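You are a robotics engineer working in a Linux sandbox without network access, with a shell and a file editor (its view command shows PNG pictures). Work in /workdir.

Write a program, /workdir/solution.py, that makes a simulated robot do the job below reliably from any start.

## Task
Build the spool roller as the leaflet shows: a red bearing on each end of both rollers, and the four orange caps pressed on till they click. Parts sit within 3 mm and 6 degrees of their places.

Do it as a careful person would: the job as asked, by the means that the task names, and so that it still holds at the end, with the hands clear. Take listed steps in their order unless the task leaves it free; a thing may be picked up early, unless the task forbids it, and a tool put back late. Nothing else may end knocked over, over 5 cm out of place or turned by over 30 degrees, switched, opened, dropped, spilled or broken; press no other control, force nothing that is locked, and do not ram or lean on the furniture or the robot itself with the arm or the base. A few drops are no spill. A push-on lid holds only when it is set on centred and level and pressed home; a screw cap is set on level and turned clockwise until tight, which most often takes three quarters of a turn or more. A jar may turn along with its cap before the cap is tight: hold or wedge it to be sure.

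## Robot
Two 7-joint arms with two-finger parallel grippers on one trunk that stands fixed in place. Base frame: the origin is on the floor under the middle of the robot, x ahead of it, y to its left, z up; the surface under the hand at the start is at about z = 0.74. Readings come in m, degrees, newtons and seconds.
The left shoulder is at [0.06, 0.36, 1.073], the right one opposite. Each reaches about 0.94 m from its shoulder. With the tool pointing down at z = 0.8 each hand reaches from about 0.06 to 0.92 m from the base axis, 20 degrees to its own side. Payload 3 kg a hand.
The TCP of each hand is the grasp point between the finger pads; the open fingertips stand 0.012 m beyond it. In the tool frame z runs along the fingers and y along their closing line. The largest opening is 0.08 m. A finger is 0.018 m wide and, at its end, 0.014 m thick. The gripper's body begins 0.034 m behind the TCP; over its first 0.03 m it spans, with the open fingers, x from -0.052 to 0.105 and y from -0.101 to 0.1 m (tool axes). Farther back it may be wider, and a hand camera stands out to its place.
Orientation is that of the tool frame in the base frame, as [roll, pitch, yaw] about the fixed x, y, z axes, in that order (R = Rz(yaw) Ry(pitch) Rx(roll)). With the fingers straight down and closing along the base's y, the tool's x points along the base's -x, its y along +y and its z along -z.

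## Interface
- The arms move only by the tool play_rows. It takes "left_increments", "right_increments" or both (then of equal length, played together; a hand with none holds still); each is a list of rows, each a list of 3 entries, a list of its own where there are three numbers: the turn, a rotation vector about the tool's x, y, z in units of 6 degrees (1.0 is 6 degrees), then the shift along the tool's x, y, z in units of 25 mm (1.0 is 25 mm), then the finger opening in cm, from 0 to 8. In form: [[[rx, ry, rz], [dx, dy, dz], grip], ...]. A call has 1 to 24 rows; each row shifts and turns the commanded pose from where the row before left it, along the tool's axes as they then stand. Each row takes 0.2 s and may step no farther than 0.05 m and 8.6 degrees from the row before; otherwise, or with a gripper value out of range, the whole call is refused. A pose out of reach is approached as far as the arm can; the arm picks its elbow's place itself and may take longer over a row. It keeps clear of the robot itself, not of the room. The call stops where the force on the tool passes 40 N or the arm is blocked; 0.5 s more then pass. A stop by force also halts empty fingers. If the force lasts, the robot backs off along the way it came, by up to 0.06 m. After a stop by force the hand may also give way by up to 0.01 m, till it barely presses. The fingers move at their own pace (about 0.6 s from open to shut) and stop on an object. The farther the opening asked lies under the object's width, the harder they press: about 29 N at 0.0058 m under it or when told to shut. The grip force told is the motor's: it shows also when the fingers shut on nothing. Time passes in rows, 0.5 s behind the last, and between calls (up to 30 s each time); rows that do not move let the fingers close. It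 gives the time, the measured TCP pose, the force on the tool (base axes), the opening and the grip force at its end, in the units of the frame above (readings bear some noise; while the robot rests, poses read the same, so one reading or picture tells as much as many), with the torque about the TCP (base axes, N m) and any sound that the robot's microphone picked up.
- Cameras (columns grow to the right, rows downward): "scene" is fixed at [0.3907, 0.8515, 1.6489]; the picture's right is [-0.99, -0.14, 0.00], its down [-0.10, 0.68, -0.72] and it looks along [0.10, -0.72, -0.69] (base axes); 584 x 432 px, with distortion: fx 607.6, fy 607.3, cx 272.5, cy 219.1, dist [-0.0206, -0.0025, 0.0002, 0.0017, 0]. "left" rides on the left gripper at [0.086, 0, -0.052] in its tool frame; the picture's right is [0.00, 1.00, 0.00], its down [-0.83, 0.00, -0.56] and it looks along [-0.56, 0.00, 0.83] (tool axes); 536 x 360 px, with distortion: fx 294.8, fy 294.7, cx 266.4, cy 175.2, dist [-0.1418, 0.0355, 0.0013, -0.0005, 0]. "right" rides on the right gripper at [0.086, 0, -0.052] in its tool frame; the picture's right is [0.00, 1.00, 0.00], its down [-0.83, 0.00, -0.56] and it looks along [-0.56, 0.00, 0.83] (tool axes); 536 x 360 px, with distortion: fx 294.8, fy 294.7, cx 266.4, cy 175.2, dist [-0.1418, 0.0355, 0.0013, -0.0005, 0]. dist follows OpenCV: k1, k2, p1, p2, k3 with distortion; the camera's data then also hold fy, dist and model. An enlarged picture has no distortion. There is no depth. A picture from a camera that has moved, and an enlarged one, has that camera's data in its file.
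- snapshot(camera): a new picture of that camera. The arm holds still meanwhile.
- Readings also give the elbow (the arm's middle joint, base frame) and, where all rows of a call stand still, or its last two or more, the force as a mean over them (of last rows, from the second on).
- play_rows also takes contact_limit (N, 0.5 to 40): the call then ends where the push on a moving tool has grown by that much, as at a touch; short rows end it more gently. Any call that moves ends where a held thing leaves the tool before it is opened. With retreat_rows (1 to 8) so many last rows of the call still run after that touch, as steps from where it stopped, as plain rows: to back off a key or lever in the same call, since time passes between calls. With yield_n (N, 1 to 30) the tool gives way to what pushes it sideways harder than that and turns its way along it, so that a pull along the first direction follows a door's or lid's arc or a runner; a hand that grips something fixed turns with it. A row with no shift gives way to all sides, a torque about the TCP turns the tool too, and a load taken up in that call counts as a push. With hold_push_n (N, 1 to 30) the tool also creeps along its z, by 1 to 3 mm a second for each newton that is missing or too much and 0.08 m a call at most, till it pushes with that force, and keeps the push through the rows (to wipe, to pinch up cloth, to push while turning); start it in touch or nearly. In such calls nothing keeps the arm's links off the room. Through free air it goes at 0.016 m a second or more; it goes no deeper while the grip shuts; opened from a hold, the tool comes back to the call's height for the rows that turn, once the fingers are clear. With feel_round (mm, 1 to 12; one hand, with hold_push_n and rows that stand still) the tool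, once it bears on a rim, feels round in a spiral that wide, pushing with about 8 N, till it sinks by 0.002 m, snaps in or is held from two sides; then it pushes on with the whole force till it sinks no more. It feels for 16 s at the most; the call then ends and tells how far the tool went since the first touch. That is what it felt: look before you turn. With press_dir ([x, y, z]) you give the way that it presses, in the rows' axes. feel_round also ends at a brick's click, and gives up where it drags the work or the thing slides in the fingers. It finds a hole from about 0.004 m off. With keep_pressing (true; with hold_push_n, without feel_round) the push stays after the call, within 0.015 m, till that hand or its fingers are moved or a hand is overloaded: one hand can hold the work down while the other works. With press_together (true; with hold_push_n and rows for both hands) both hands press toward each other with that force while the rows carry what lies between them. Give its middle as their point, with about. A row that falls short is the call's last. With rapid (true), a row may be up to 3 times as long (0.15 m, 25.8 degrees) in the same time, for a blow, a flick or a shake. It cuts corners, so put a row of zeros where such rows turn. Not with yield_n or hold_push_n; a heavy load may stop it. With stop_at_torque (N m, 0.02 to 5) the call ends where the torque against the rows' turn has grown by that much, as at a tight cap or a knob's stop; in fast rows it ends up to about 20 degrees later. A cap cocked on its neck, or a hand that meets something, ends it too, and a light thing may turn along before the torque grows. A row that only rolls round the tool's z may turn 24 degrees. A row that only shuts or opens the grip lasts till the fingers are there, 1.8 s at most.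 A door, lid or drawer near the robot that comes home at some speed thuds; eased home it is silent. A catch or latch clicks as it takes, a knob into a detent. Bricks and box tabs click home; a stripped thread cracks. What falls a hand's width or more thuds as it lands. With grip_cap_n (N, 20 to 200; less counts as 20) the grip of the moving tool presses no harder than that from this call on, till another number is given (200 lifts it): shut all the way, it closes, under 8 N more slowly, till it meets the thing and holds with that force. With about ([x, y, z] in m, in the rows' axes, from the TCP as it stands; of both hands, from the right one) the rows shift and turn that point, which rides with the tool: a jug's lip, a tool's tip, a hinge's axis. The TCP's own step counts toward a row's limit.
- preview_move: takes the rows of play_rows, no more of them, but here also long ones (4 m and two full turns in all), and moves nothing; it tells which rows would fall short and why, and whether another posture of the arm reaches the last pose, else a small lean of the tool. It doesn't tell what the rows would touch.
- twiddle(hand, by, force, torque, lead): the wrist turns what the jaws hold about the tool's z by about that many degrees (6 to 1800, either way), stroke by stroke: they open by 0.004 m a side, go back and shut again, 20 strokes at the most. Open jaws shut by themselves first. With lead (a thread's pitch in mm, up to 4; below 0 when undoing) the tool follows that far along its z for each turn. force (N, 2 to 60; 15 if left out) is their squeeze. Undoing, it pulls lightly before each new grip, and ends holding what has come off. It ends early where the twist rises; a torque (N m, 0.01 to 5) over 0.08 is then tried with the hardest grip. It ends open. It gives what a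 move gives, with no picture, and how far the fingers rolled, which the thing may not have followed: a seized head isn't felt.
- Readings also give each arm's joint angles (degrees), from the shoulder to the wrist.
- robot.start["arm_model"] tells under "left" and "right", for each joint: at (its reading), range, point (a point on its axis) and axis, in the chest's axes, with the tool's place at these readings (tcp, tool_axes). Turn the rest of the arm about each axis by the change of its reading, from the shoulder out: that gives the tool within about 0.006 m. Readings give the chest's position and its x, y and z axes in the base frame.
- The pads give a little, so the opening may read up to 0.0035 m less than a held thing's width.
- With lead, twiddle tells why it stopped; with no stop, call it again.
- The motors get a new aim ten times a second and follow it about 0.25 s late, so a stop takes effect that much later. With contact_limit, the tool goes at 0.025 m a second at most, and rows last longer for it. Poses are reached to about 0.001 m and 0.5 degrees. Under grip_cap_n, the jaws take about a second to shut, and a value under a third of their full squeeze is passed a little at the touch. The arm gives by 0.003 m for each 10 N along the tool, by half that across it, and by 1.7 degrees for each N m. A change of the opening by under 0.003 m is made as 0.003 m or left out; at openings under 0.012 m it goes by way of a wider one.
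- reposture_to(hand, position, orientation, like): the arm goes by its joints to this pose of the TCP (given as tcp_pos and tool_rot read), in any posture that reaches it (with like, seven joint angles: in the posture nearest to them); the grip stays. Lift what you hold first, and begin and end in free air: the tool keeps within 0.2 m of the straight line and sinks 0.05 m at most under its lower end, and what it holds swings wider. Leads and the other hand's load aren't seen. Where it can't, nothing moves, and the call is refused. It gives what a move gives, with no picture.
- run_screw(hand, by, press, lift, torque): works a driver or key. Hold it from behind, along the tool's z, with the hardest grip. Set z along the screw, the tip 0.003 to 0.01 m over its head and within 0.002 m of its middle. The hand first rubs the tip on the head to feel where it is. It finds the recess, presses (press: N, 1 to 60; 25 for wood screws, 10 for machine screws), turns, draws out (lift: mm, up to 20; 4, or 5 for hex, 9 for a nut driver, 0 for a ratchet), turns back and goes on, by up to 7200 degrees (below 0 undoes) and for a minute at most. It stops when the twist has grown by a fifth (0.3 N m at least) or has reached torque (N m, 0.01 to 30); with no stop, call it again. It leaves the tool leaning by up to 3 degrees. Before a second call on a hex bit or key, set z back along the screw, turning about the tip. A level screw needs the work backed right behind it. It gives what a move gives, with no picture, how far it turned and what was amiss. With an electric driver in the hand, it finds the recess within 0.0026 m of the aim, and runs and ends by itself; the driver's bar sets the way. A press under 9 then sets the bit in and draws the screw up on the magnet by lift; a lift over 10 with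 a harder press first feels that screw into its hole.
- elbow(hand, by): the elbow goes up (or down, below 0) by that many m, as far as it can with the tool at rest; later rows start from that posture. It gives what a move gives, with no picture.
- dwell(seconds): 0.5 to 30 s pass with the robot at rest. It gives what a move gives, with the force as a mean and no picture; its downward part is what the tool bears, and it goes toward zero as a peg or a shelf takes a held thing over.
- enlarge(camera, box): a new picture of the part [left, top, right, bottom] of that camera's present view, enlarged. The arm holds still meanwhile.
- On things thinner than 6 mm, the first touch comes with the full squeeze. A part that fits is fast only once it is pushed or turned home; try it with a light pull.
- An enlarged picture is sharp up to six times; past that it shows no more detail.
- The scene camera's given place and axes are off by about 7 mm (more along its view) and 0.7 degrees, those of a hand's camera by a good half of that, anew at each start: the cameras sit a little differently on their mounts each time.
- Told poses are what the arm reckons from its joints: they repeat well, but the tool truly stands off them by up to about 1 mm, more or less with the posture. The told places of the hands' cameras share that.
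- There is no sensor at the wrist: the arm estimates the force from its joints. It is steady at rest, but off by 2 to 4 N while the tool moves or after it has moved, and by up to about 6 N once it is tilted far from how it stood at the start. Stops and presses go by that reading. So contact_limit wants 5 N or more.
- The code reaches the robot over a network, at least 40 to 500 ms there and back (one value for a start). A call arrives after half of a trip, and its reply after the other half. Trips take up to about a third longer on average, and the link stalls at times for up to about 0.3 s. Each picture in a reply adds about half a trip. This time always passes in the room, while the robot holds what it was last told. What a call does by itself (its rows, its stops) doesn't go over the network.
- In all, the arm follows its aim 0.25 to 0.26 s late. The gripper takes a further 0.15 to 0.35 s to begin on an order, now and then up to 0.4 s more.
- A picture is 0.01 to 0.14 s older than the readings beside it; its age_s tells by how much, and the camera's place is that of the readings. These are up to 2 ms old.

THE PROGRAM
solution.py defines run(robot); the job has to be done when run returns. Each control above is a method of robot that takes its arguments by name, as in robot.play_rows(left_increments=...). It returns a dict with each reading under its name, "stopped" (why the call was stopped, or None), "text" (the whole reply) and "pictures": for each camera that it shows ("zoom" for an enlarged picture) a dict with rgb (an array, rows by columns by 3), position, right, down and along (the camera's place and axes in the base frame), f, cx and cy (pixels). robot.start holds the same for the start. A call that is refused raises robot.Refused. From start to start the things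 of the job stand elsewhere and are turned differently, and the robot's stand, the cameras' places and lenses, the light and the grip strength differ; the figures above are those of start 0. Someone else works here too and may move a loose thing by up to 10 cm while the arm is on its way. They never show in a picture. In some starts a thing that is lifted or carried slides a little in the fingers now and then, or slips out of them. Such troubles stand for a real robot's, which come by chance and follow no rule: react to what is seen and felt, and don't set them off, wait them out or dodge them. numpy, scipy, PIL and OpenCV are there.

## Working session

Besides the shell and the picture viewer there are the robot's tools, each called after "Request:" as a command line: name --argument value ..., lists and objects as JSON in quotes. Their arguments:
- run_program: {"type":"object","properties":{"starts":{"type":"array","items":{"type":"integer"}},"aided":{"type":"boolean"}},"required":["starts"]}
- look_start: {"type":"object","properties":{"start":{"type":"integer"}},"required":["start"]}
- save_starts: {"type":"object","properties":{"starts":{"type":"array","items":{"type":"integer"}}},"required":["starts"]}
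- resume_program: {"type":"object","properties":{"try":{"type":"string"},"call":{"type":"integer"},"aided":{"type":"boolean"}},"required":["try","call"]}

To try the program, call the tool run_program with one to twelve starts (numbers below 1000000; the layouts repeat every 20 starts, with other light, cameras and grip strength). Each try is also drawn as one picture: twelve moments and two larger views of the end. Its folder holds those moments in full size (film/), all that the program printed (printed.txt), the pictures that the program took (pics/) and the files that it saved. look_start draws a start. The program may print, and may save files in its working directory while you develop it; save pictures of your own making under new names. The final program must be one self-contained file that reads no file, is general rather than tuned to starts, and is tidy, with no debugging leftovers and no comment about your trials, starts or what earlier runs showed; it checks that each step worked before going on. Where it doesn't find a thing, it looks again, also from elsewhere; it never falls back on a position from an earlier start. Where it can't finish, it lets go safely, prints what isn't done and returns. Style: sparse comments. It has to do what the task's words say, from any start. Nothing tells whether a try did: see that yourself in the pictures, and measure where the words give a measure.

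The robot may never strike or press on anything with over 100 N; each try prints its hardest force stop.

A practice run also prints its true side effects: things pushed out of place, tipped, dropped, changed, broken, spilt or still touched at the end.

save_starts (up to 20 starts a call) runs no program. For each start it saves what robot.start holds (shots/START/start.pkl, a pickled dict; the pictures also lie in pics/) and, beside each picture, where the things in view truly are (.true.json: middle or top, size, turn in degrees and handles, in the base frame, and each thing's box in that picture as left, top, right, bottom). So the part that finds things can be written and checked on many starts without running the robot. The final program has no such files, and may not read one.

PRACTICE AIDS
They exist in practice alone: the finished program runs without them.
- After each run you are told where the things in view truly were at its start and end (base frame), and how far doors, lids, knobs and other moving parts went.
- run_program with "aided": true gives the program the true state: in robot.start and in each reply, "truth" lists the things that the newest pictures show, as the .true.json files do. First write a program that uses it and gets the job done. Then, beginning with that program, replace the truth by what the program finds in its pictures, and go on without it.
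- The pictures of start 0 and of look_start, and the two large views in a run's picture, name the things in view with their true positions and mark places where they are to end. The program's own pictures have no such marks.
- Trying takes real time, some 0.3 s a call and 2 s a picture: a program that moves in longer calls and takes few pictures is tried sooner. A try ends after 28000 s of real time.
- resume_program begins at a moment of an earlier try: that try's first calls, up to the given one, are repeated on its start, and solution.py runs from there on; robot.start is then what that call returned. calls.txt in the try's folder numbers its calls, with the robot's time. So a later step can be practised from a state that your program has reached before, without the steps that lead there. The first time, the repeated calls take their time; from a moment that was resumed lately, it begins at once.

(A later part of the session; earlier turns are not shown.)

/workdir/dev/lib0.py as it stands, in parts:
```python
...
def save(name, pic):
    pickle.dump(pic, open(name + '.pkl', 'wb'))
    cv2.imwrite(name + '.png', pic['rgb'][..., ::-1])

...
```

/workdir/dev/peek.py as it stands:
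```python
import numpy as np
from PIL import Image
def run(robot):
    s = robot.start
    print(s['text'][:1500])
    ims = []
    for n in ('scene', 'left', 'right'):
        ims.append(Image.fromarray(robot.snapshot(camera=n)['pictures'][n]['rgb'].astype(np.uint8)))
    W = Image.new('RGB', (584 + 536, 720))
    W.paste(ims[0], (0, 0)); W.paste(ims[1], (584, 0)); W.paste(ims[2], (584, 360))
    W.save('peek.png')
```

Request:
run_program --starts '[2010,2011,2012,2013,2014,2015,2016,2017,2018,2019]'

```text
start 2010: the program ran to its end; ended at 551 s after 319 calls; force stops 0; side effects: none; picture: runs/050_start2010/film.png
truly, at the start (base frame, m): white roller middle [0.66, 0.125, 0.771], turned -178.0 degrees; white roller middle [0.66, -0.285, 0.771], turned -178.0 degrees; red ball bearing middle [0.585, 0.07, 0.765], turned 180.0 degrees; red ball bearing middle [0.585, 0.15, 0.765], turned 180.0 degrees; red ball bearing middle [0.585, -0.23, 0.765], turned 180.0 degrees; red ball bearing middle [0.585, -0.31, 0.765], turned 180.0 degrees; orange bearing cap middle [0.508, 0.036, 0.758], turned -88.0 degrees; orange bearing cap middle [0.484, 0.17, 0.758], turned 1.0 degrees; orange bearing cap middle [0.51, -0.23, 0.764], turned -90.0 degrees; orange bearing cap middle [0.51, -0.358, 0.758], turned -146.0 degrees; black roller frame middle [0.58, -0.08, 0.769], turned -90.0 degrees; spool roller kit board middle [0.58, -0.08, 0.753], turned -90.0 degrees
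truly, at the end (base frame, m): white roller middle [0.538, -0.079, 0.78], turned 0.0 degrees; white roller middle [0.622, -0.079, 0.78], turned 0.0 degrees; red ball bearing middle [0.538, -0.031, 0.78], turned -1.0 degrees; red ball bearing middle [0.621, -0.031, 0.78], turned -2.0 degrees; red ball bearing middle [0.622, -0.129, 0.78], turned 8.0 degrees; red ball bearing middle [0.538, -0.129, 0.78], turned 9.0 degrees; orange bearing cap middle [0.538, -0.129, 0.787], turned 90.0 degrees; orange bearing cap middle [0.622, -0.031, 0.787], turned 90.0 degrees; orange bearing cap middle [0.622, -0.129, 0.787], turned -90.0 degrees; orange bearing cap middle [0.538, -0.031, 0.787], turned -90.0 degrees; black roller frame middle [0.58, -0.08, 0.769], turned -90.0 degrees; spool roller kit board middle [0.58, -0.08, 0.753], turned -90.0 degrees
Starting a step over: a cap slipped out of the right hand.
The spool roller is built.

start 2011: the program ran to its end; ended at 517 s after 315 calls; force stops 0; side effects: none; picture: runs/050_start2011/film.png
truly, at the start (base frame, m): white roller middle [0.56, 0.275, 0.771], turned -177.0 degrees; white roller middle [0.56, -0.135, 0.771], turned -177.0 degrees; red ball bearing middle [0.485, 0.22, 0.765], turned -179.0 degrees; red ball bearing middle [0.485, 0.3, 0.765], turned -179.0 degrees; red ball bearing middle [0.485, -0.08, 0.765], turned -179.0 degrees; red ball bearing middle [0.485, -0.16, 0.765], turned -179.0 degrees; orange bearing cap middle [0.386, 0.205, 0.758], turned -5.0 degrees; orange bearing cap middle [0.394, 0.364, 0.758], turned 1.0 degrees; orange bearing cap middle [0.334, -0.084, 0.746], turned 169.0 degrees; orange bearing cap middle [0.39, -0.193, 0.758], turned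 20.0 degrees; blue cloth middle [0.664, 0.515, 0.763], its own corners [[0.587, 0.538, 0.741], [0.594, 0.426, 0.747], [0.741, 0.549, 0.741], [0.648, 0.576, 0.758]], 21% lying open; black roller frame middle [0.48, 0.07, 0.769], turned -90.0 degrees; leaflet middle [0.761, 0.162, 0.873], turned -101.0 degrees; spool roller kit board middle [0.48, 0.07, 0.753], turned -90.0 degrees
truly, at the end (base frame, m): white roller middle [0.438, 0.071, 0.78], turned 0.0 degrees; white roller middle [0.522, 0.071, 0.78], turned 0.0 degrees; red ball bearing middle [0.438, 0.12, 0.78], turned -1.0 degrees; red ball bearing middle [0.522, 0.119, 0.78], turned -2.0 degrees; red ball bearing middle [0.438, 0.021, 0.78], turned -179.0 degrees; orange bearing cap middle [0.522, 0.021, 0.787], turned 90.0 degrees; orange bearing cap middle [0.438, 0.021, 0.787], turned 90.0 degrees; orange bearing cap middle [0.438, 0.12, 0.787], turned -91.0 degrees; orange bearing cap middle [0.522, 0.119, 0.787], turned -90.0 degrees; blue cloth middle [0.664, 0.515, 0.763], its own corners [[0.587, 0.538, 0.741], [0.594, 0.426, 0.747], [0.741, 0.549, 0.741], [0.648, 0.576, 0.758]], 21% lying open; black roller frame middle [0.48, 0.07, 0.769], turned -90.0 degrees; leaflet middle [0.761, 0.162, 0.873], turned -101.0 degrees; spool roller kit board middle [0.48, 0.07, 0.753], turned -90.0 degrees
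The spool roller is built.

start 2012: the program ran to its end; ended at 549 s after 392 calls; force stops 0; side effects: none; picture: runs/050_start2012/film.png
truly, at the start (base frame, m): white roller middle [0.66, 0.125, 0.771], turned -179.0 degrees; white roller middle [0.66, -0.285, 0.771], turned -179.0 degrees; red ball bearing middle [0.585, 0.07, 0.765], turned 179.0 degrees; red ball bearing middle [0.585, 0.15, 0.765], turned 179.0 degrees; red ball bearing middle [0.585, -0.23, 0.765], turned 179.0 degrees; red ball bearing middle [0.585, -0.31, 0.765], turned 179.0 degrees; orange bearing cap middle [0.513, 0.035, 0.758], turned -92.0 degrees; orange bearing cap middle [0.618, 0.243, 0.758], turned 90.0 degrees; orange bearing cap middle [0.51, -0.23, 0.764], turned -90.0 degrees; orange bearing cap middle [0.463, -0.335, 0.758], turned 0.0 degrees; black roller frame middle [0.58, -0.08, 0.769], turned -90.0 degrees; blue cloth middle [0.764, 0.365, 0.763], its own corners [[0.687, 0.389, 0.741], [0.694, 0.276, 0.747], [0.841, 0.399, 0.741], [0.748, 0.427, 0.758]], 21% lying open; spool roller kit board middle [0.58, -0.08, 0.753], turned -90.0 degrees; leaflet middle [0.883, -0.064, 0.873], turned -93.0 degrees
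truly, at the end (base frame, m): white roller middle [0.538, -0.078, 0.78], turned 180.0 degrees; white roller middle [0.622, -0.079, 0.78], turned 0.0 degrees; red ball bearing middle [0.622, -0.03, 0.78], turned 1.0 degrees; red ball bearing middle [0.538, -0.03, 0.78], turned -176.0 degrees; red ball bearing middle [0.622, -0.129, 0.78], turned 177.0 degrees; red ball bearing middle [0.538, -0.128, 0.78], turned -1.0 degrees; orange bearing cap middle [0.538, -0.129, 0.787], turned 90.0 degrees; orange bearing cap middle [0.538, -0.03, 0.787], turned 90.0 degrees; orange bearing cap middle [0.622, -0.129, 0.787], turned -90.0 degrees; orange bearing cap middle [0.622, -0.03, 0.787], turned -90.0 degrees; black roller frame middle [0.58, -0.079, 0.769], turned -90.0 degrees; blue cloth middle [0.764, 0.365, 0.763], its own corners [[0.687, 0.389, 0.741], [0.694, 0.276, 0.747], [0.841, 0.399, 0.741], [0.748, 0.427, 0.758]], 21% lying open; spool roller kit board middle [0.58, -0.08, 0.753], turned -90.0 degrees; leaflet middle [0.883, -0.064, 0.873], turned -93.0 degrees
Starting a step over: a cap slipped out of the right hand.
Starting a step over: a cap is no longer where it was.
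The spool roller is built.

start 2013: the program ran to its end; ended at 607 s after 346 calls; force stops 0; side effects: none; picture: runs/050_start2013/film.png
truly, at the start (base frame, m): white roller middle [0.61, 0.275, 0.771], turned -179.0 degrees; white roller middle [0.61, -0.135, 0.771], turned -179.0 degrees; red ball bearing middle [0.535, 0.22, 0.765], turned 179.0 degrees; red ball bearing middle [0.535, 0.3, 0.765], turned 179.0 degrees; red ball bearing middle [0.535, -0.08, 0.765], turned 179.0 degrees; red ball bearing middle [0.535, -0.16, 0.765], turned 179.0 degrees; orange bearing cap middle [0.489, 0.198, 0.758], turned 143.0 degrees; orange bearing cap middle [0.397, 0.373, 0.755], turned -179.0 degrees; orange bearing cap middle [0.476, -0.09, 0.758], turned 109.0 degrees; orange bearing cap middle [0.446, -0.188, 0.758], turned -161.0 degrees; black roller frame middle [0.53, 0.07, 0.769], turned -90.0 degrees; spool roller kit board middle [0.53, 0.07, 0.753], turned -90.0 degrees; blue cloth middle [0.714, 0.515, 0.763], its own corners [[0.637, 0.539, 0.741], [0.644, 0.426, 0.747], [0.791, 0.549, 0.741], [0.698, 0.577, 0.758]], 21% lying open; leaflet middle [0.832, 0.055, 0.873], turned -89.0 degrees
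truly, at the end (base frame, m): white roller middle [0.488, 0.069, 0.78], turned 1.0 degrees; white roller middle [0.572, 0.071, 0.78], turned -180.0 degrees; red ball bearing middle [0.488, 0.119, 0.78], turned -1.0 degrees; red ball bearing middle [0.572, 0.119, 0.78], turned 178.0 degrees; red ball bearing middle [0.488, 0.021, 0.78], turned 157.0 degrees; red ball bearing middle [0.572, 0.021, 0.78], turned 101.0 degrees; orange bearing cap middle [0.572, 0.021, 0.787], turned 90.0 degrees; orange bearing cap middle [0.488, 0.021, 0.787], turned 90.0 degrees; orange bearing cap middle [0.488, 0.119, 0.787], turned -90.0 degrees; orange bearing cap middle [0.572, 0.12, 0.787], turned -89.0 degrees; black roller frame middle [0.53, 0.07, 0.769], turned -90.0 degrees; spool roller kit board middle [0.53, 0.07, 0.753], turned -90.0 degrees; blue cloth middle [0.714, 0.515, 0.763], its own corners [[0.637, 0.539, 0.741], [0.644, 0.426, 0.747], [0.791, 0.549, 0.741], [0.698, 0.577, 0.758]], 21% lying open; leaflet middle [0.832, 0.055, 0.873], turned -89.0 degrees
Starting a step over: a cap is no longer where it was.
The spool roller is built.

start 2014: the program ran to its end; ended at 641 s after 364 calls; force stops 0; side effects: none; picture: runs/050_start2014/film.png
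truly, at the start (base frame, m): white roller middle [0.56, 0.125, 0.771], turned -180.0 degrees; white roller middle [0.56, -0.285, 0.771], turned -179.0 degrees; red ball bearing middle [0.485, 0.07, 0.765], turned 179.0 degrees; red ball bearing middle [0.485, 0.15, 0.765], turned 179.0 degrees; red ball bearing middle [0.485, -0.23, 0.765], turned 179.0 degrees; red ball bearing middle [0.485, -0.31, 0.765], turned 179.0 degrees; orange bearing cap middle [0.347, -0.03, 0.756], turned -180.0 degrees; orange bearing cap middle [0.344, 0.148, 0.755], turned 169.0 degrees; orange bearing cap middle [0.38, -0.238, 0.758], turned -151.0 degrees; orange bearing cap middle [0.48, -0.355, 0.758], turned 151.0 degrees; leaflet middle [0.768, -0.042, 0.873], turned -84.0 degrees; blue cloth middle [0.664, 0.365, 0.763], its own corners [[0.587, 0.389, 0.741], [0.594, 0.276, 0.747], [0.741, 0.399, 0.741], [0.648, 0.427, 0.758]], 21% lying open; black roller frame middle [0.48, -0.08, 0.769], turned -90.0 degrees; spool roller kit board middle [0.48, -0.08, 0.753], turned -90.0 degrees
truly, at the end (base frame, m): white roller middle [0.438, -0.079, 0.78], turned 0.0 degrees; white roller middle [0.522, -0.079, 0.78], turned 0.0 degrees; red ball bearing middle [0.522, -0.031, 0.78], turned 1.0 degrees; red ball bearing middle [0.438, -0.031, 0.78], turned 0.0 degrees; red ball bearing middle [0.522, -0.129, 0.78], turned 173.0 degrees; red ball bearing middle [0.438, -0.129, 0.78], turned 170.0 degrees; orange bearing cap middle [0.438, -0.129, 0.787], turned 90.0 degrees; orange bearing cap middle [0.522, -0.13, 0.787], turned 90.0 degrees; orange bearing cap middle [0.522, -0.031, 0.787], turned -90.0 degrees; orange bearing cap middle [0.438, -0.031, 0.787], turned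 -91.0 degrees; leaflet middle [0.768, -0.042, 0.873], turned -84.0 degrees; blue cloth middle [0.664, 0.365, 0.763], its own corners [[0.587, 0.389, 0.741], [0.594, 0.276, 0.747], [0.741, 0.399, 0.741], [0.648, 0.427, 0.758]], 21% lying open; black roller frame middle [0.48, -0.08, 0.769], turned -90.0 degrees; spool roller kit board middle [0.48, -0.08, 0.753], turned -90.0 degrees
The spool roller is built.

start 2015: the program ran to its end; ended at 456 s after 293 calls; force stops 0; side effects: none; picture: runs/050_start2015/film.png
truly, at the start (base frame, m): white roller middle [0.51, 0.175, 0.771], turned -177.0 degrees; white roller middle [0.51, -0.235, 0.771], turned -177.0 degrees; red ball bearing middle [0.435, 0.12, 0.765], turned -180.0 degrees; red ball bearing middle [0.435, 0.2, 0.765], turned -180.0 degrees; red ball bearing middle [0.435, -0.18, 0.765], turned -180.0 degrees; red ball bearing middle [0.435, -0.26, 0.765], turned -180.0 degrees; orange bearing cap middle [0.379, 0.102, 0.758], turned 84.0 degrees; orange bearing cap middle [0.351, 0.234, 0.758], turned -60.0 degrees; orange bearing cap middle [0.316, -0.182, 0.758], turned 180.0 degrees; orange bearing cap middle [0.367, -0.242, 0.758], turned 95.0 degrees; leaflet middle [0.7, 0.041, 0.873], turned -82.0 degrees; black roller frame middle [0.43, -0.03, 0.769], turned -90.0 degrees; blue cloth middle [0.614, 0.415, 0.763], its own corners [[0.537, 0.438, 0.741], [0.544, 0.326, 0.747], [0.691, 0.449, 0.741], [0.598, 0.476, 0.758]], 21% lying open; spool roller kit board middle [0.43, -0.03, 0.753], turned -90.0 degrees
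truly, at the end (base frame, m): white roller middle [0.388, -0.031, 0.78], turned -180.0 degrees; white roller middle [0.472, -0.029, 0.78], turned 1.0 degrees; red ball bearing middle [0.388, 0.019, 0.78], turned 178.0 degrees; red ball bearing middle [0.472, 0.019, 0.78], turned 0.0 degrees; red ball bearing middle [0.472, -0.079, 0.78], turned 178.0 degrees; red ball bearing middle [0.389, -0.079, 0.78], turned 176.0 degrees; orange bearing cap middle [0.388, -0.08, 0.787], turned 90.0 degrees; orange bearing cap middle [0.472, -0.079, 0.787], turned 90.0 degrees; orange bearing cap middle [0.388, 0.019, 0.787], turned -90.0 degrees; orange bearing cap middle [0.472, 0.02, 0.787], turned -89.0 degrees; leaflet middle [0.7, 0.041, 0.873], turned -82.0 degrees; black roller frame middle [0.43, -0.03, 0.769], turned -90.0 degrees; blue cloth middle [0.614, 0.415, 0.763], its own corners [[0.537, 0.438, 0.741], [0.544, 0.326, 0.747], [0.691, 0.449, 0.741], [0.598, 0.476, 0.758]], 21% lying open; spool roller kit board middle [0.43, -0.03, 0.753], turned -90.0 degrees
The spool roller is built.

start 2016: the program ran to its end; ended at 416 s after 284 calls; force stops 0; side effects: none; picture: runs/050_start2016/film.png
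truly, at the start (base frame, m): white roller middle [0.61, 0.125, 0.771], turned -179.0 degrees; white roller middle [0.61, -0.285, 0.771], turned -179.0 degrees; red ball bearing middle [0.535, 0.07, 0.765], turned 179.0 degrees; red ball bearing middle [0.535, 0.15, 0.765], turned 179.0 degrees; red ball bearing middle [0.535, -0.23, 0.765], turned 179.0 degrees; red ball bearing middle [0.535, -0.31, 0.765], turned 179.0 degrees; orange bearing cap middle [0.387, -0.03, 0.752], turned -168.0 degrees; orange bearing cap middle [0.431, 0.278, 0.746], turned 90.0 degrees; orange bearing cap middle [0.386, -0.232, 0.746], turned 16.0 degrees; orange bearing cap middle [0.417, -0.321, 0.758], turned 167.0 degrees; leaflet middle [0.827, -0.192, 0.873], turned -105.0 degrees; blue cloth middle [0.714, 0.365, 0.763], its own corners [[0.637, 0.389, 0.741], [0.644, 0.276, 0.747], [0.791, 0.399, 0.741], [0.698, 0.427, 0.758]], 21% lying open; black roller frame middle [0.53, -0.08, 0.769], turned -90.0 degrees; spool roller kit board middle [0.53, -0.08, 0.753], turned -90.0 degrees
truly, at the end (base frame, m): white roller middle [0.488, -0.08, 0.78], turned 0.0 degrees; white roller middle [0.572, -0.079, 0.78], turned 0.0 degrees; red ball bearing middle [0.572, -0.031, 0.78], turned 0.0 degrees; red ball bearing middle [0.488, -0.031, 0.78], turned 0.0 degrees; red ball bearing middle [0.572, -0.13, 0.78], turned 174.0 degrees; orange bearing cap middle [0.488, -0.13, 0.787], turned 90.0 degrees; orange bearing cap middle [0.572, -0.129, 0.787], turned -90.0 degrees; orange bearing cap middle [0.572, -0.031, 0.787], turned -89.0 degrees; orange bearing cap middle [0.488, -0.031, 0.787], turned -90.0 degrees; leaflet middle [0.827, -0.192, 0.873], turned -105.0 degrees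; blue cloth middle [0.714, 0.365, 0.763], its own corners [[0.637, 0.389, 0.741], [0.644, 0.276, 0.747], [0.791, 0.399, 0.741], [0.698, 0.427, 0.758]], 21% lying open; black roller frame middle [0.53, -0.08, 0.769], turned -90.0 degrees; spool roller kit board middle [0.53, -0.08, 0.753], turned -90.0 degrees
The spool roller is built.

start 2017: the program ran to its end; ended at 580 s after 314 calls; force stops 0; side effects: none; picture: runs/050_start2017/film.png
truly, at the start (base frame, m): white roller middle [0.56, 0.175, 0.771], turned -177.0 degrees; white roller middle [0.56, -0.235, 0.771], turned -177.0 degrees; red ball bearing middle [0.485, 0.12, 0.765], turned -180.0 degrees; red ball bearing middle [0.485, 0.2, 0.765], turned -180.0 degrees; red ball bearing middle [0.485, -0.18, 0.765], turned -180.0 degrees; red ball bearing middle [0.485, -0.26, 0.765], turned -180.0 degrees; orange bearing cap middle [0.438, 0.146, 0.758], turned 36.0 degrees; orange bearing cap middle [0.401, 0.247, 0.758], turned -21.0 degrees; orange bearing cap middle [0.384, -0.193, 0.758], turned 6.0 degrees; orange bearing cap middle [0.441, -0.237, 0.758], turned 25.0 degrees; blue cloth middle [0.664, 0.415, 0.763], its own corners [[0.587, 0.439, 0.741], [0.594, 0.326, 0.747], [0.741, 0.449, 0.741], [0.648, 0.477, 0.758]], 21% lying open; black roller frame middle [0.48, -0.03, 0.769], turned -90.0 degrees; leaflet middle [0.743, -0.016, 0.873], turned -93.0 degrees; spool roller kit board middle [0.48, -0.03, 0.753], turned -90.0 degrees
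truly, at the end (base frame, m): white roller middle [0.438, -0.029, 0.78], turned 0.0 degrees; white roller middle [0.522, -0.029, 0.78], turned -180.0 degrees; red ball bearing middle [0.438, 0.019, 0.78], turned -1.0 degrees; red ball bearing middle [0.522, 0.019, 0.78], turned -172.0 degrees; red ball bearing middle [0.522, -0.079, 0.78], turned -158.0 degrees; red ball bearing middle [0.438, -0.079, 0.78], turned 172.0 degrees; orange bearing cap middle [0.438, -0.079, 0.787], turned 90.0 degrees; orange bearing cap middle [0.522, -0.079, 0.787], turned 90.0 degrees; orange bearing cap middle [0.438, 0.019, 0.787], turned -90.0 degrees; orange bearing cap middle [0.522, 0.02, 0.787], turned -90.0 degrees; blue cloth middle [0.664, 0.415, 0.763], its own corners [[0.587, 0.439, 0.741], [0.594, 0.326, 0.747], [0.741, 0.449, 0.741], [0.648, 0.477, 0.758]], 21% lying open; black roller frame middle [0.48, -0.03, 0.769], turned -90.0 degrees; leaflet middle [0.743, -0.016, 0.873], turned -93.0 degrees; spool roller kit board middle [0.48, -0.03, 0.753], turned -90.0 degrees
The spool roller is built.

start 2018: the program ran to its end; ended at 533 s after 356 calls; force stops 0; side effects: none; picture: runs/050_start2018/film.png
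truly, at the start (base frame, m): white roller middle [0.56, 0.125, 0.771], turned -180.0 degrees; white roller middle [0.56, -0.285, 0.771], turned -180.0 degrees; red ball bearing middle [0.485, 0.07, 0.765], turned 179.0 degrees; red ball bearing middle [0.485, 0.15, 0.765], turned 179.0 degrees; red ball bearing middle [0.485, -0.23, 0.765], turned 179.0 degrees; red ball bearing middle [0.485, -0.31, 0.765], turned 179.0 degrees; orange bearing cap middle [0.51, 0.025, 0.758], turned -88.0 degrees; orange bearing cap middle [0.332, 0.174, 0.752], turned -159.0 degrees; orange bearing cap middle [0.41, -0.23, 0.764], turned -90.0 degrees; orange bearing cap middle [0.441, -0.349, 0.758], turned 67.0 degrees; leaflet middle [0.736, -0.199, 0.873], turned -87.0 degrees; blue cloth middle [0.664, 0.365, 0.763], its own corners [[0.587, 0.388, 0.741], [0.594, 0.276, 0.747], [0.741, 0.399, 0.741], [0.648, 0.426, 0.758]], 21% lying open; black roller frame middle [0.48, -0.08, 0.769], turned -90.0 degrees; spool roller kit board middle [0.48, -0.08, 0.753], turned -90.0 degrees
truly, at the end (base frame, m): white roller middle [0.438, -0.078, 0.78], turned 0.0 degrees; white roller middle [0.522, -0.079, 0.78], turned 0.0 degrees; red ball bearing middle [0.438, -0.03, 0.78], turned -1.0 degrees; red ball bearing middle [0.522, -0.129, 0.78], turned 47.0 degrees; red ball bearing middle [0.438, -0.128, 0.78], turned 174.0 degrees; orange bearing cap middle [0.438, -0.129, 0.787], turned 90.0 degrees; orange bearing cap middle [0.438, -0.03, 0.787], turned -90.0 degrees; orange bearing cap middle [0.522, -0.129, 0.787], turned -90.0 degrees; orange bearing cap middle [0.522, -0.03, 0.787], turned -90.0 degrees; leaflet middle [0.736, -0.199, 0.873], turned -87.0 degrees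; blue cloth middle [0.664, 0.365, 0.763], its own corners [[0.587, 0.388, 0.741], [0.594, 0.276, 0.747], [0.741, 0.399, 0.741], [0.648, 0.426, 0.758]], 21% lying open; black roller frame middle [0.48, -0.079, 0.769], turned -90.0 degrees; spool roller kit board middle [0.48, -0.08, 0.753], turned -90.0 degrees
Starting a step over: the right arm was stopped on its way.
Starting a step over: a cap slipped out of the left hand.
The spool roller is built.

start 2019: the program ran to its end; ended at 497 s after 294 calls; force stops 0; side effects: none; picture: runs/050_start2019/film.png
truly, at the start (base frame, m): white roller middle [0.51, 0.225, 0.771], turned -179.0 degrees; white roller middle [0.51, -0.185, 0.771], turned -179.0 degrees; red ball bearing middle [0.435, 0.17, 0.765], turned 179.0 degrees; red ball bearing middle [0.435, 0.25, 0.765], turned 179.0 degrees; red ball bearing middle [0.435, -0.13, 0.765], turned 179.0 degrees; red ball bearing middle [0.435, -0.21, 0.765], turned 179.0 degrees; orange bearing cap middle [0.299, 0.111, 0.756], turned 155.0 degrees; orange bearing cap middle [0.402, 0.29, 0.758], turned -82.0 degrees; orange bearing cap middle [0.36, -0.13, 0.764], turned -90.0 degrees; orange bearing cap middle [0.34, -0.257, 0.758], turned -147.0 degrees; blue cloth middle [0.614, 0.465, 0.763], its own corners [[0.537, 0.489, 0.741], [0.544, 0.376, 0.747], [0.691, 0.499, 0.741], [0.598, 0.527, 0.758]], 21% lying open; leaflet middle [0.709, -0.071, 0.873], turned -86.0 degrees
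truly, at the end (base frame, m): white roller middle [0.388, 0.022, 0.78], turned 0.0 degrees; white roller middle [0.472, 0.021, 0.78], turned 0.0 degrees; red ball bearing middle [0.388, 0.07, 0.78], turned -1.0 degrees; red ball bearing middle [0.388, -0.028, 0.78], turned 179.0 degrees; red ball bearing middle [0.472, -0.029, 0.78], turned 177.0 degrees; orange bearing cap middle [0.388, 0.07, 0.787], turned 90.0 degrees; orange bearing cap middle [0.388, -0.029, 0.787], turned 90.0 degrees; orange bearing cap middle [0.472, -0.029, 0.787], turned -90.0 degrees; orange bearing cap middle [0.472, 0.07, 0.787], turned -90.0 degrees; blue cloth middle [0.614, 0.465, 0.763], its own corners [[0.537, 0.489, 0.741], [0.544, 0.376, 0.747], [0.691, 0.499, 0.741], [0.598, 0.527, 0.758]], 21% lying open; leaflet middle [0.709, -0.071, 0.873], turned -86.0 degrees
The spool roller is built.
```

```bash
cd /workdir && python3 - <<'EOF'
import glob
from PIL import Image, ImageDraw
runs=['049_start2003','049_start2004','049_start2008','050_start2011','050_start2016','050_start2018','050_start2019']
W=Image.new('RGB',(4*330,len(runs)*222))
for r,name in enumerate(runs):
    z=sorted(glob.glob(f'runs/{name}/pics/*_zoom.png'))[-6:]
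    for c,f in enumerate([z[1],z[2],z[4],z[5]]):
        W.paste(Image.open(f).convert('RGB').resize((330,222)),(c*330,r*222))
    ImageDraw.Draw(W).text((4,r*222+4),name[-4:],fill='yellow')
W.save('pics/final_caps.png')
EOF
grep -n reposture runs/050_start2018/calls.txt | tr '\n' ' '; cmp solution.py dev/final_049.py && echo same
```

```text
184:184 255.7 s reposture_to 186:186 260.0 s reposture_to 330:330 486.7 s reposture_to 354:354 526.7 s reposture_to same
```

View /workdir/pics/final_caps.png

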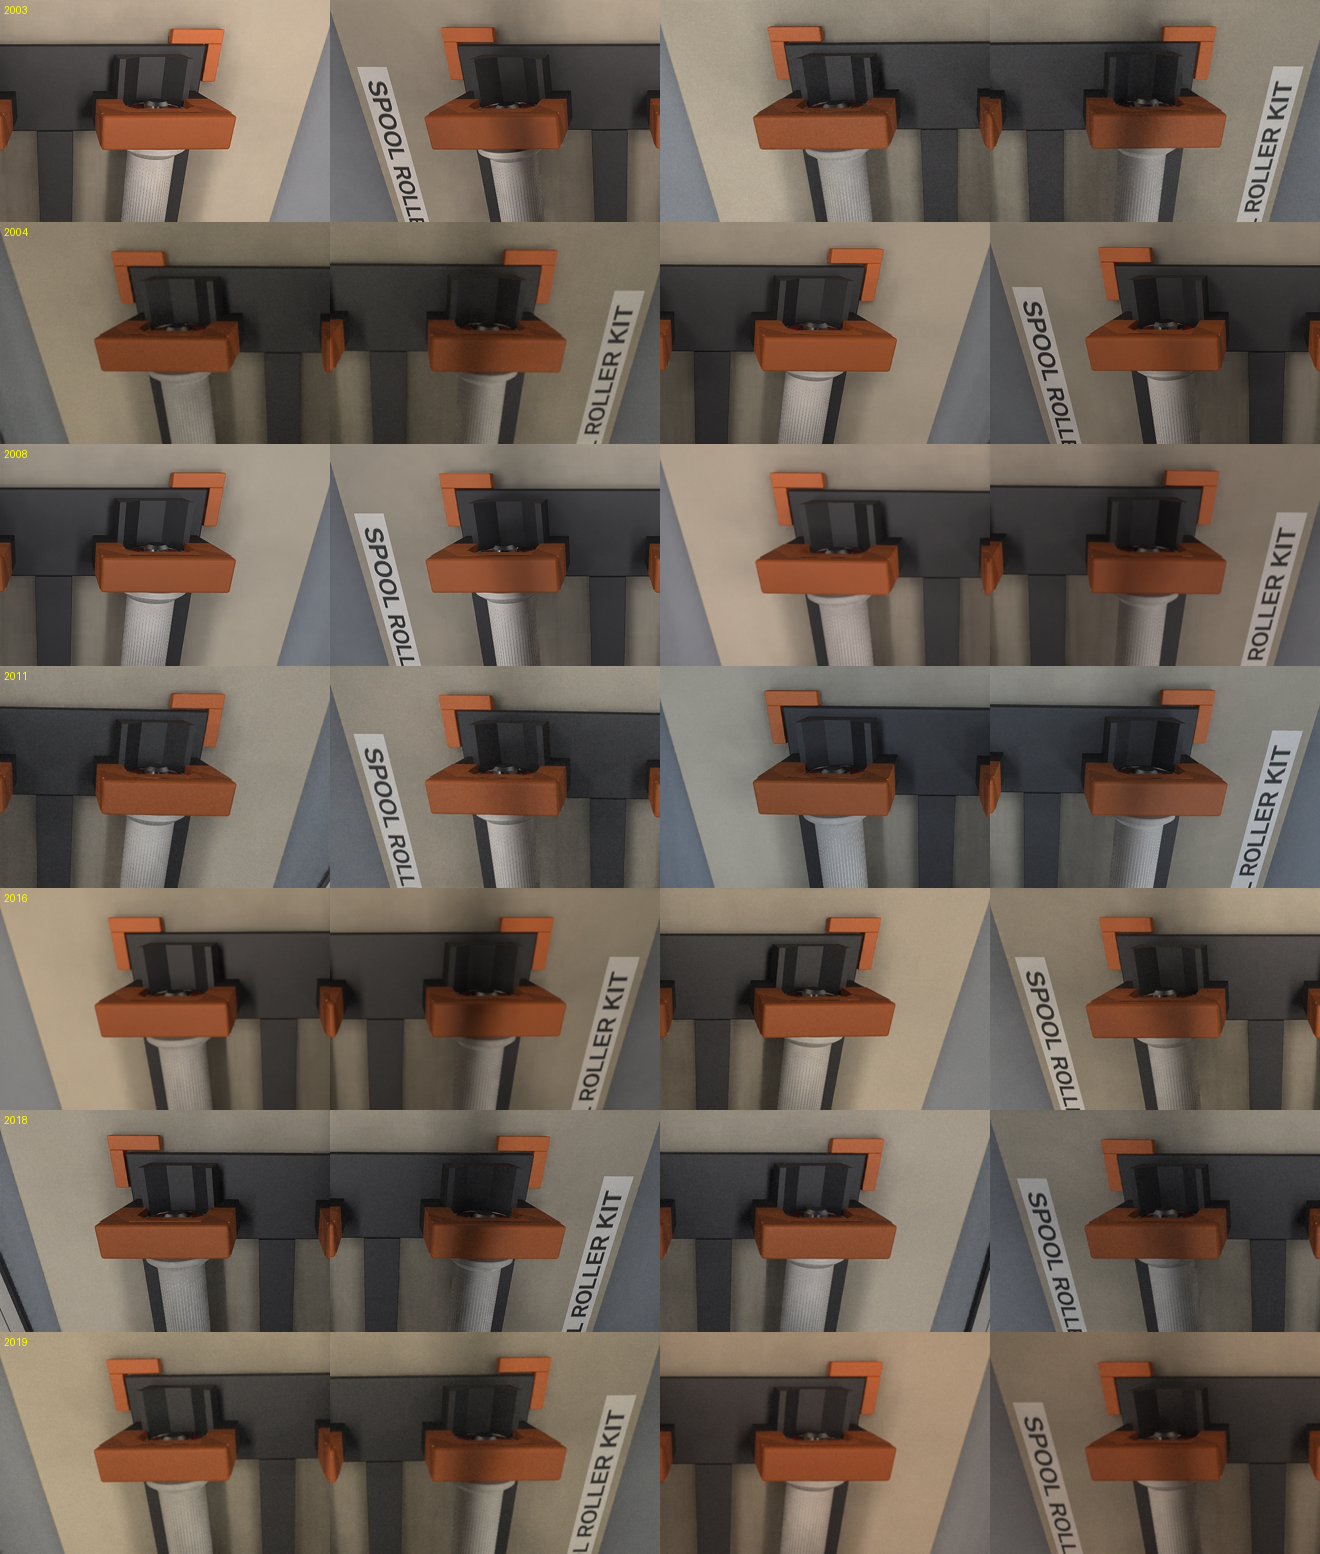

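```bash
cd /workdir && sed -n 168,187p runs/050_start2018/calls.txt | tr '\n' ';'; cp dev/peek.py solution.py
```

```text
168 224.1 s preview_move;169 227.1 s play_rows;170 227.2 s preview_move;171 232.6 s play_rows;172 233.8 s play_rows;173 233.8 s enlarge;174 235.4 s play_rows;175 236.7 s play_rows;176 238.4 s play_rows;177 239.6 s play_rows;178 241.4 s play_rows;179 242.4 s play_rows;180 244.8 s play_rows;181 246.6 s play_rows;182 248.6 s play_rows;183 253.7 s play_rows;184 255.7 s reposture_to;185 257.1 s play_rows;186 260.0 s reposture_to;187 264.2 s play_rows;
```

Request:
resume_program --try "050_start2018" --call 180

```text
start 2018: the program ran to its end; ended at 245 s after 3 calls; force stops 0; side effects: none; picture: runs/051_start2018/film.png
truly, at the start (base frame, m): white roller middle [0.56, 0.125, 0.771], turned -180.0 degrees; white roller middle [0.56, -0.285, 0.771], turned -180.0 degrees; red ball bearing middle [0.485, 0.07, 0.765], turned 179.0 degrees; red ball bearing middle [0.485, 0.15, 0.765], turned 179.0 degrees; red ball bearing middle [0.485, -0.23, 0.765], turned 179.0 degrees; red ball bearing middle [0.485, -0.31, 0.765], turned 179.0 degrees; orange bearing cap middle [0.51, 0.025, 0.758], turned -88.0 degrees; orange bearing cap middle [0.332, 0.174, 0.752], turned -159.0 degrees; orange bearing cap middle [0.41, -0.23, 0.764], turned -90.0 degrees; orange bearing cap middle [0.441, -0.349, 0.758], turned 67.0 degrees; leaflet middle [0.736, -0.199, 0.873], turned -87.0 degrees; blue cloth middle [0.664, 0.365, 0.763], its own corners [[0.587, 0.388, 0.741], [0.594, 0.276, 0.747], [0.741, 0.399, 0.741], [0.648, 0.426, 0.758]], 21% lying open; black roller frame middle [0.48, -0.08, 0.769], turned -90.0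 degrees; spool roller kit board middle [0.48, -0.08, 0.753], turned -90.0 degrees
truly, at the end (base frame, m): white roller middle [0.438, -0.078, 0.78], turned 0.0 degrees; red ball bearing middle [0.438, -0.03, 0.78], turned -1.0 degrees; red ball bearing middle [0.438, -0.128, 0.78], turned -179.0 degrees; orange bearing cap middle [0.51, 0.025, 0.758], turned -89.0 degrees; orange bearing cap middle [0.332, 0.174, 0.752], turned -159.0 degrees; orange bearing cap middle [0.439, -0.251, 0.758], turned 87.0 degrees; black roller frame middle [0.48, -0.079, 0.769], turned -90.0 degrees; spool roller kit board middle [0.48, -0.08, 0.753], turned -90.0 degrees; leaflet middle [0.736, -0.199, 0.873], turned -87.0 degrees
time: 244.8
left_tcp_pos: [0.44, -0.2575, 0.8392]
left_tool_rot: [-179.1, 45.0, 90.6]
left_ft_force: [1.6, -0.3, 1.0]
left_moment: [0.07, -0.03, 0.03]
left_grip_width: 0.0106
left_grip_force: 0.1
left_joint angles: [54.2, 41.8, 5.5, 98.5, 88.6, 19.4, -114.2]
left_elbow: [0.2129, 0.1351, 1.2541]
right_tcp_pos: [0.4008, -0.5558, 1.0176]
right_tool_rot: [179.5, 0.9, -134.5]
right_ft_force: [0.5, -0.3, 1.3]
right_moment: [0.25, 0.36, -0.11]
right_grip_width: 0.0616
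right_grip_force: 0.2
right_joint angles: [-49.7, -24.4, 19.4, 150.8, 11.1, 53.2, -84.2]
right_elbow: [0.042, -0.2971, 1.3932]
right joints allow a turn about the tool's z of: [230.0, -180.0]
chest position: [0.0001, -0.0003, 1.0731]
chest axes: [[1.0, 0.0001, -0.0001], [-0.0001, 1.0, 0.0002], [0.0001, -0.0002, 1.0]]
stopped in row 9 (left hand): the held thing left the tool; the commanded pose is now the measured one
```

```bash
cd /workdir && cp dev/final_049.py solution.py && cmp solution.py runs/050_start2019/solution.py && cmp solution.py runs/049_start2000/solution.py && echo "identical to the tested file"; head -14 solution.py; grep -n "#" solution.py | grep -v -- "-----" | cut -c1-140; grep -c "open(\|pickle\|truth" solution.py
```

```text
identical to the tested file
"""Builds the spool roller: two rollers, four bearings, four caps. Lengths are in mm, angles in degrees."""
import itertools

import cv2
import numpy as np
from scipy.ndimage import gaussian_filter1d, map_coordinates, minimum_filter1d
from scipy.optimize import least_squares
from scipy.spatial.transform import Rotation


# ---------------------------------------------------------------- geometry

def pose(rotation=np.eye(3), place=(0, 0, 0)):
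    T = np.eye(4)
67:# Kit axes: origin under the frame's middle on the board, y along the rollers, z up.
68:# Part axes: as in the finished assembly, with the origin on the roller's axis.
837:# Ways to set a part down, with their costs: upright, or near enough to its side to fall onto it.
1346:            # A cap that is on its pins must not be pulled up, as the frame would come with it.
0
```

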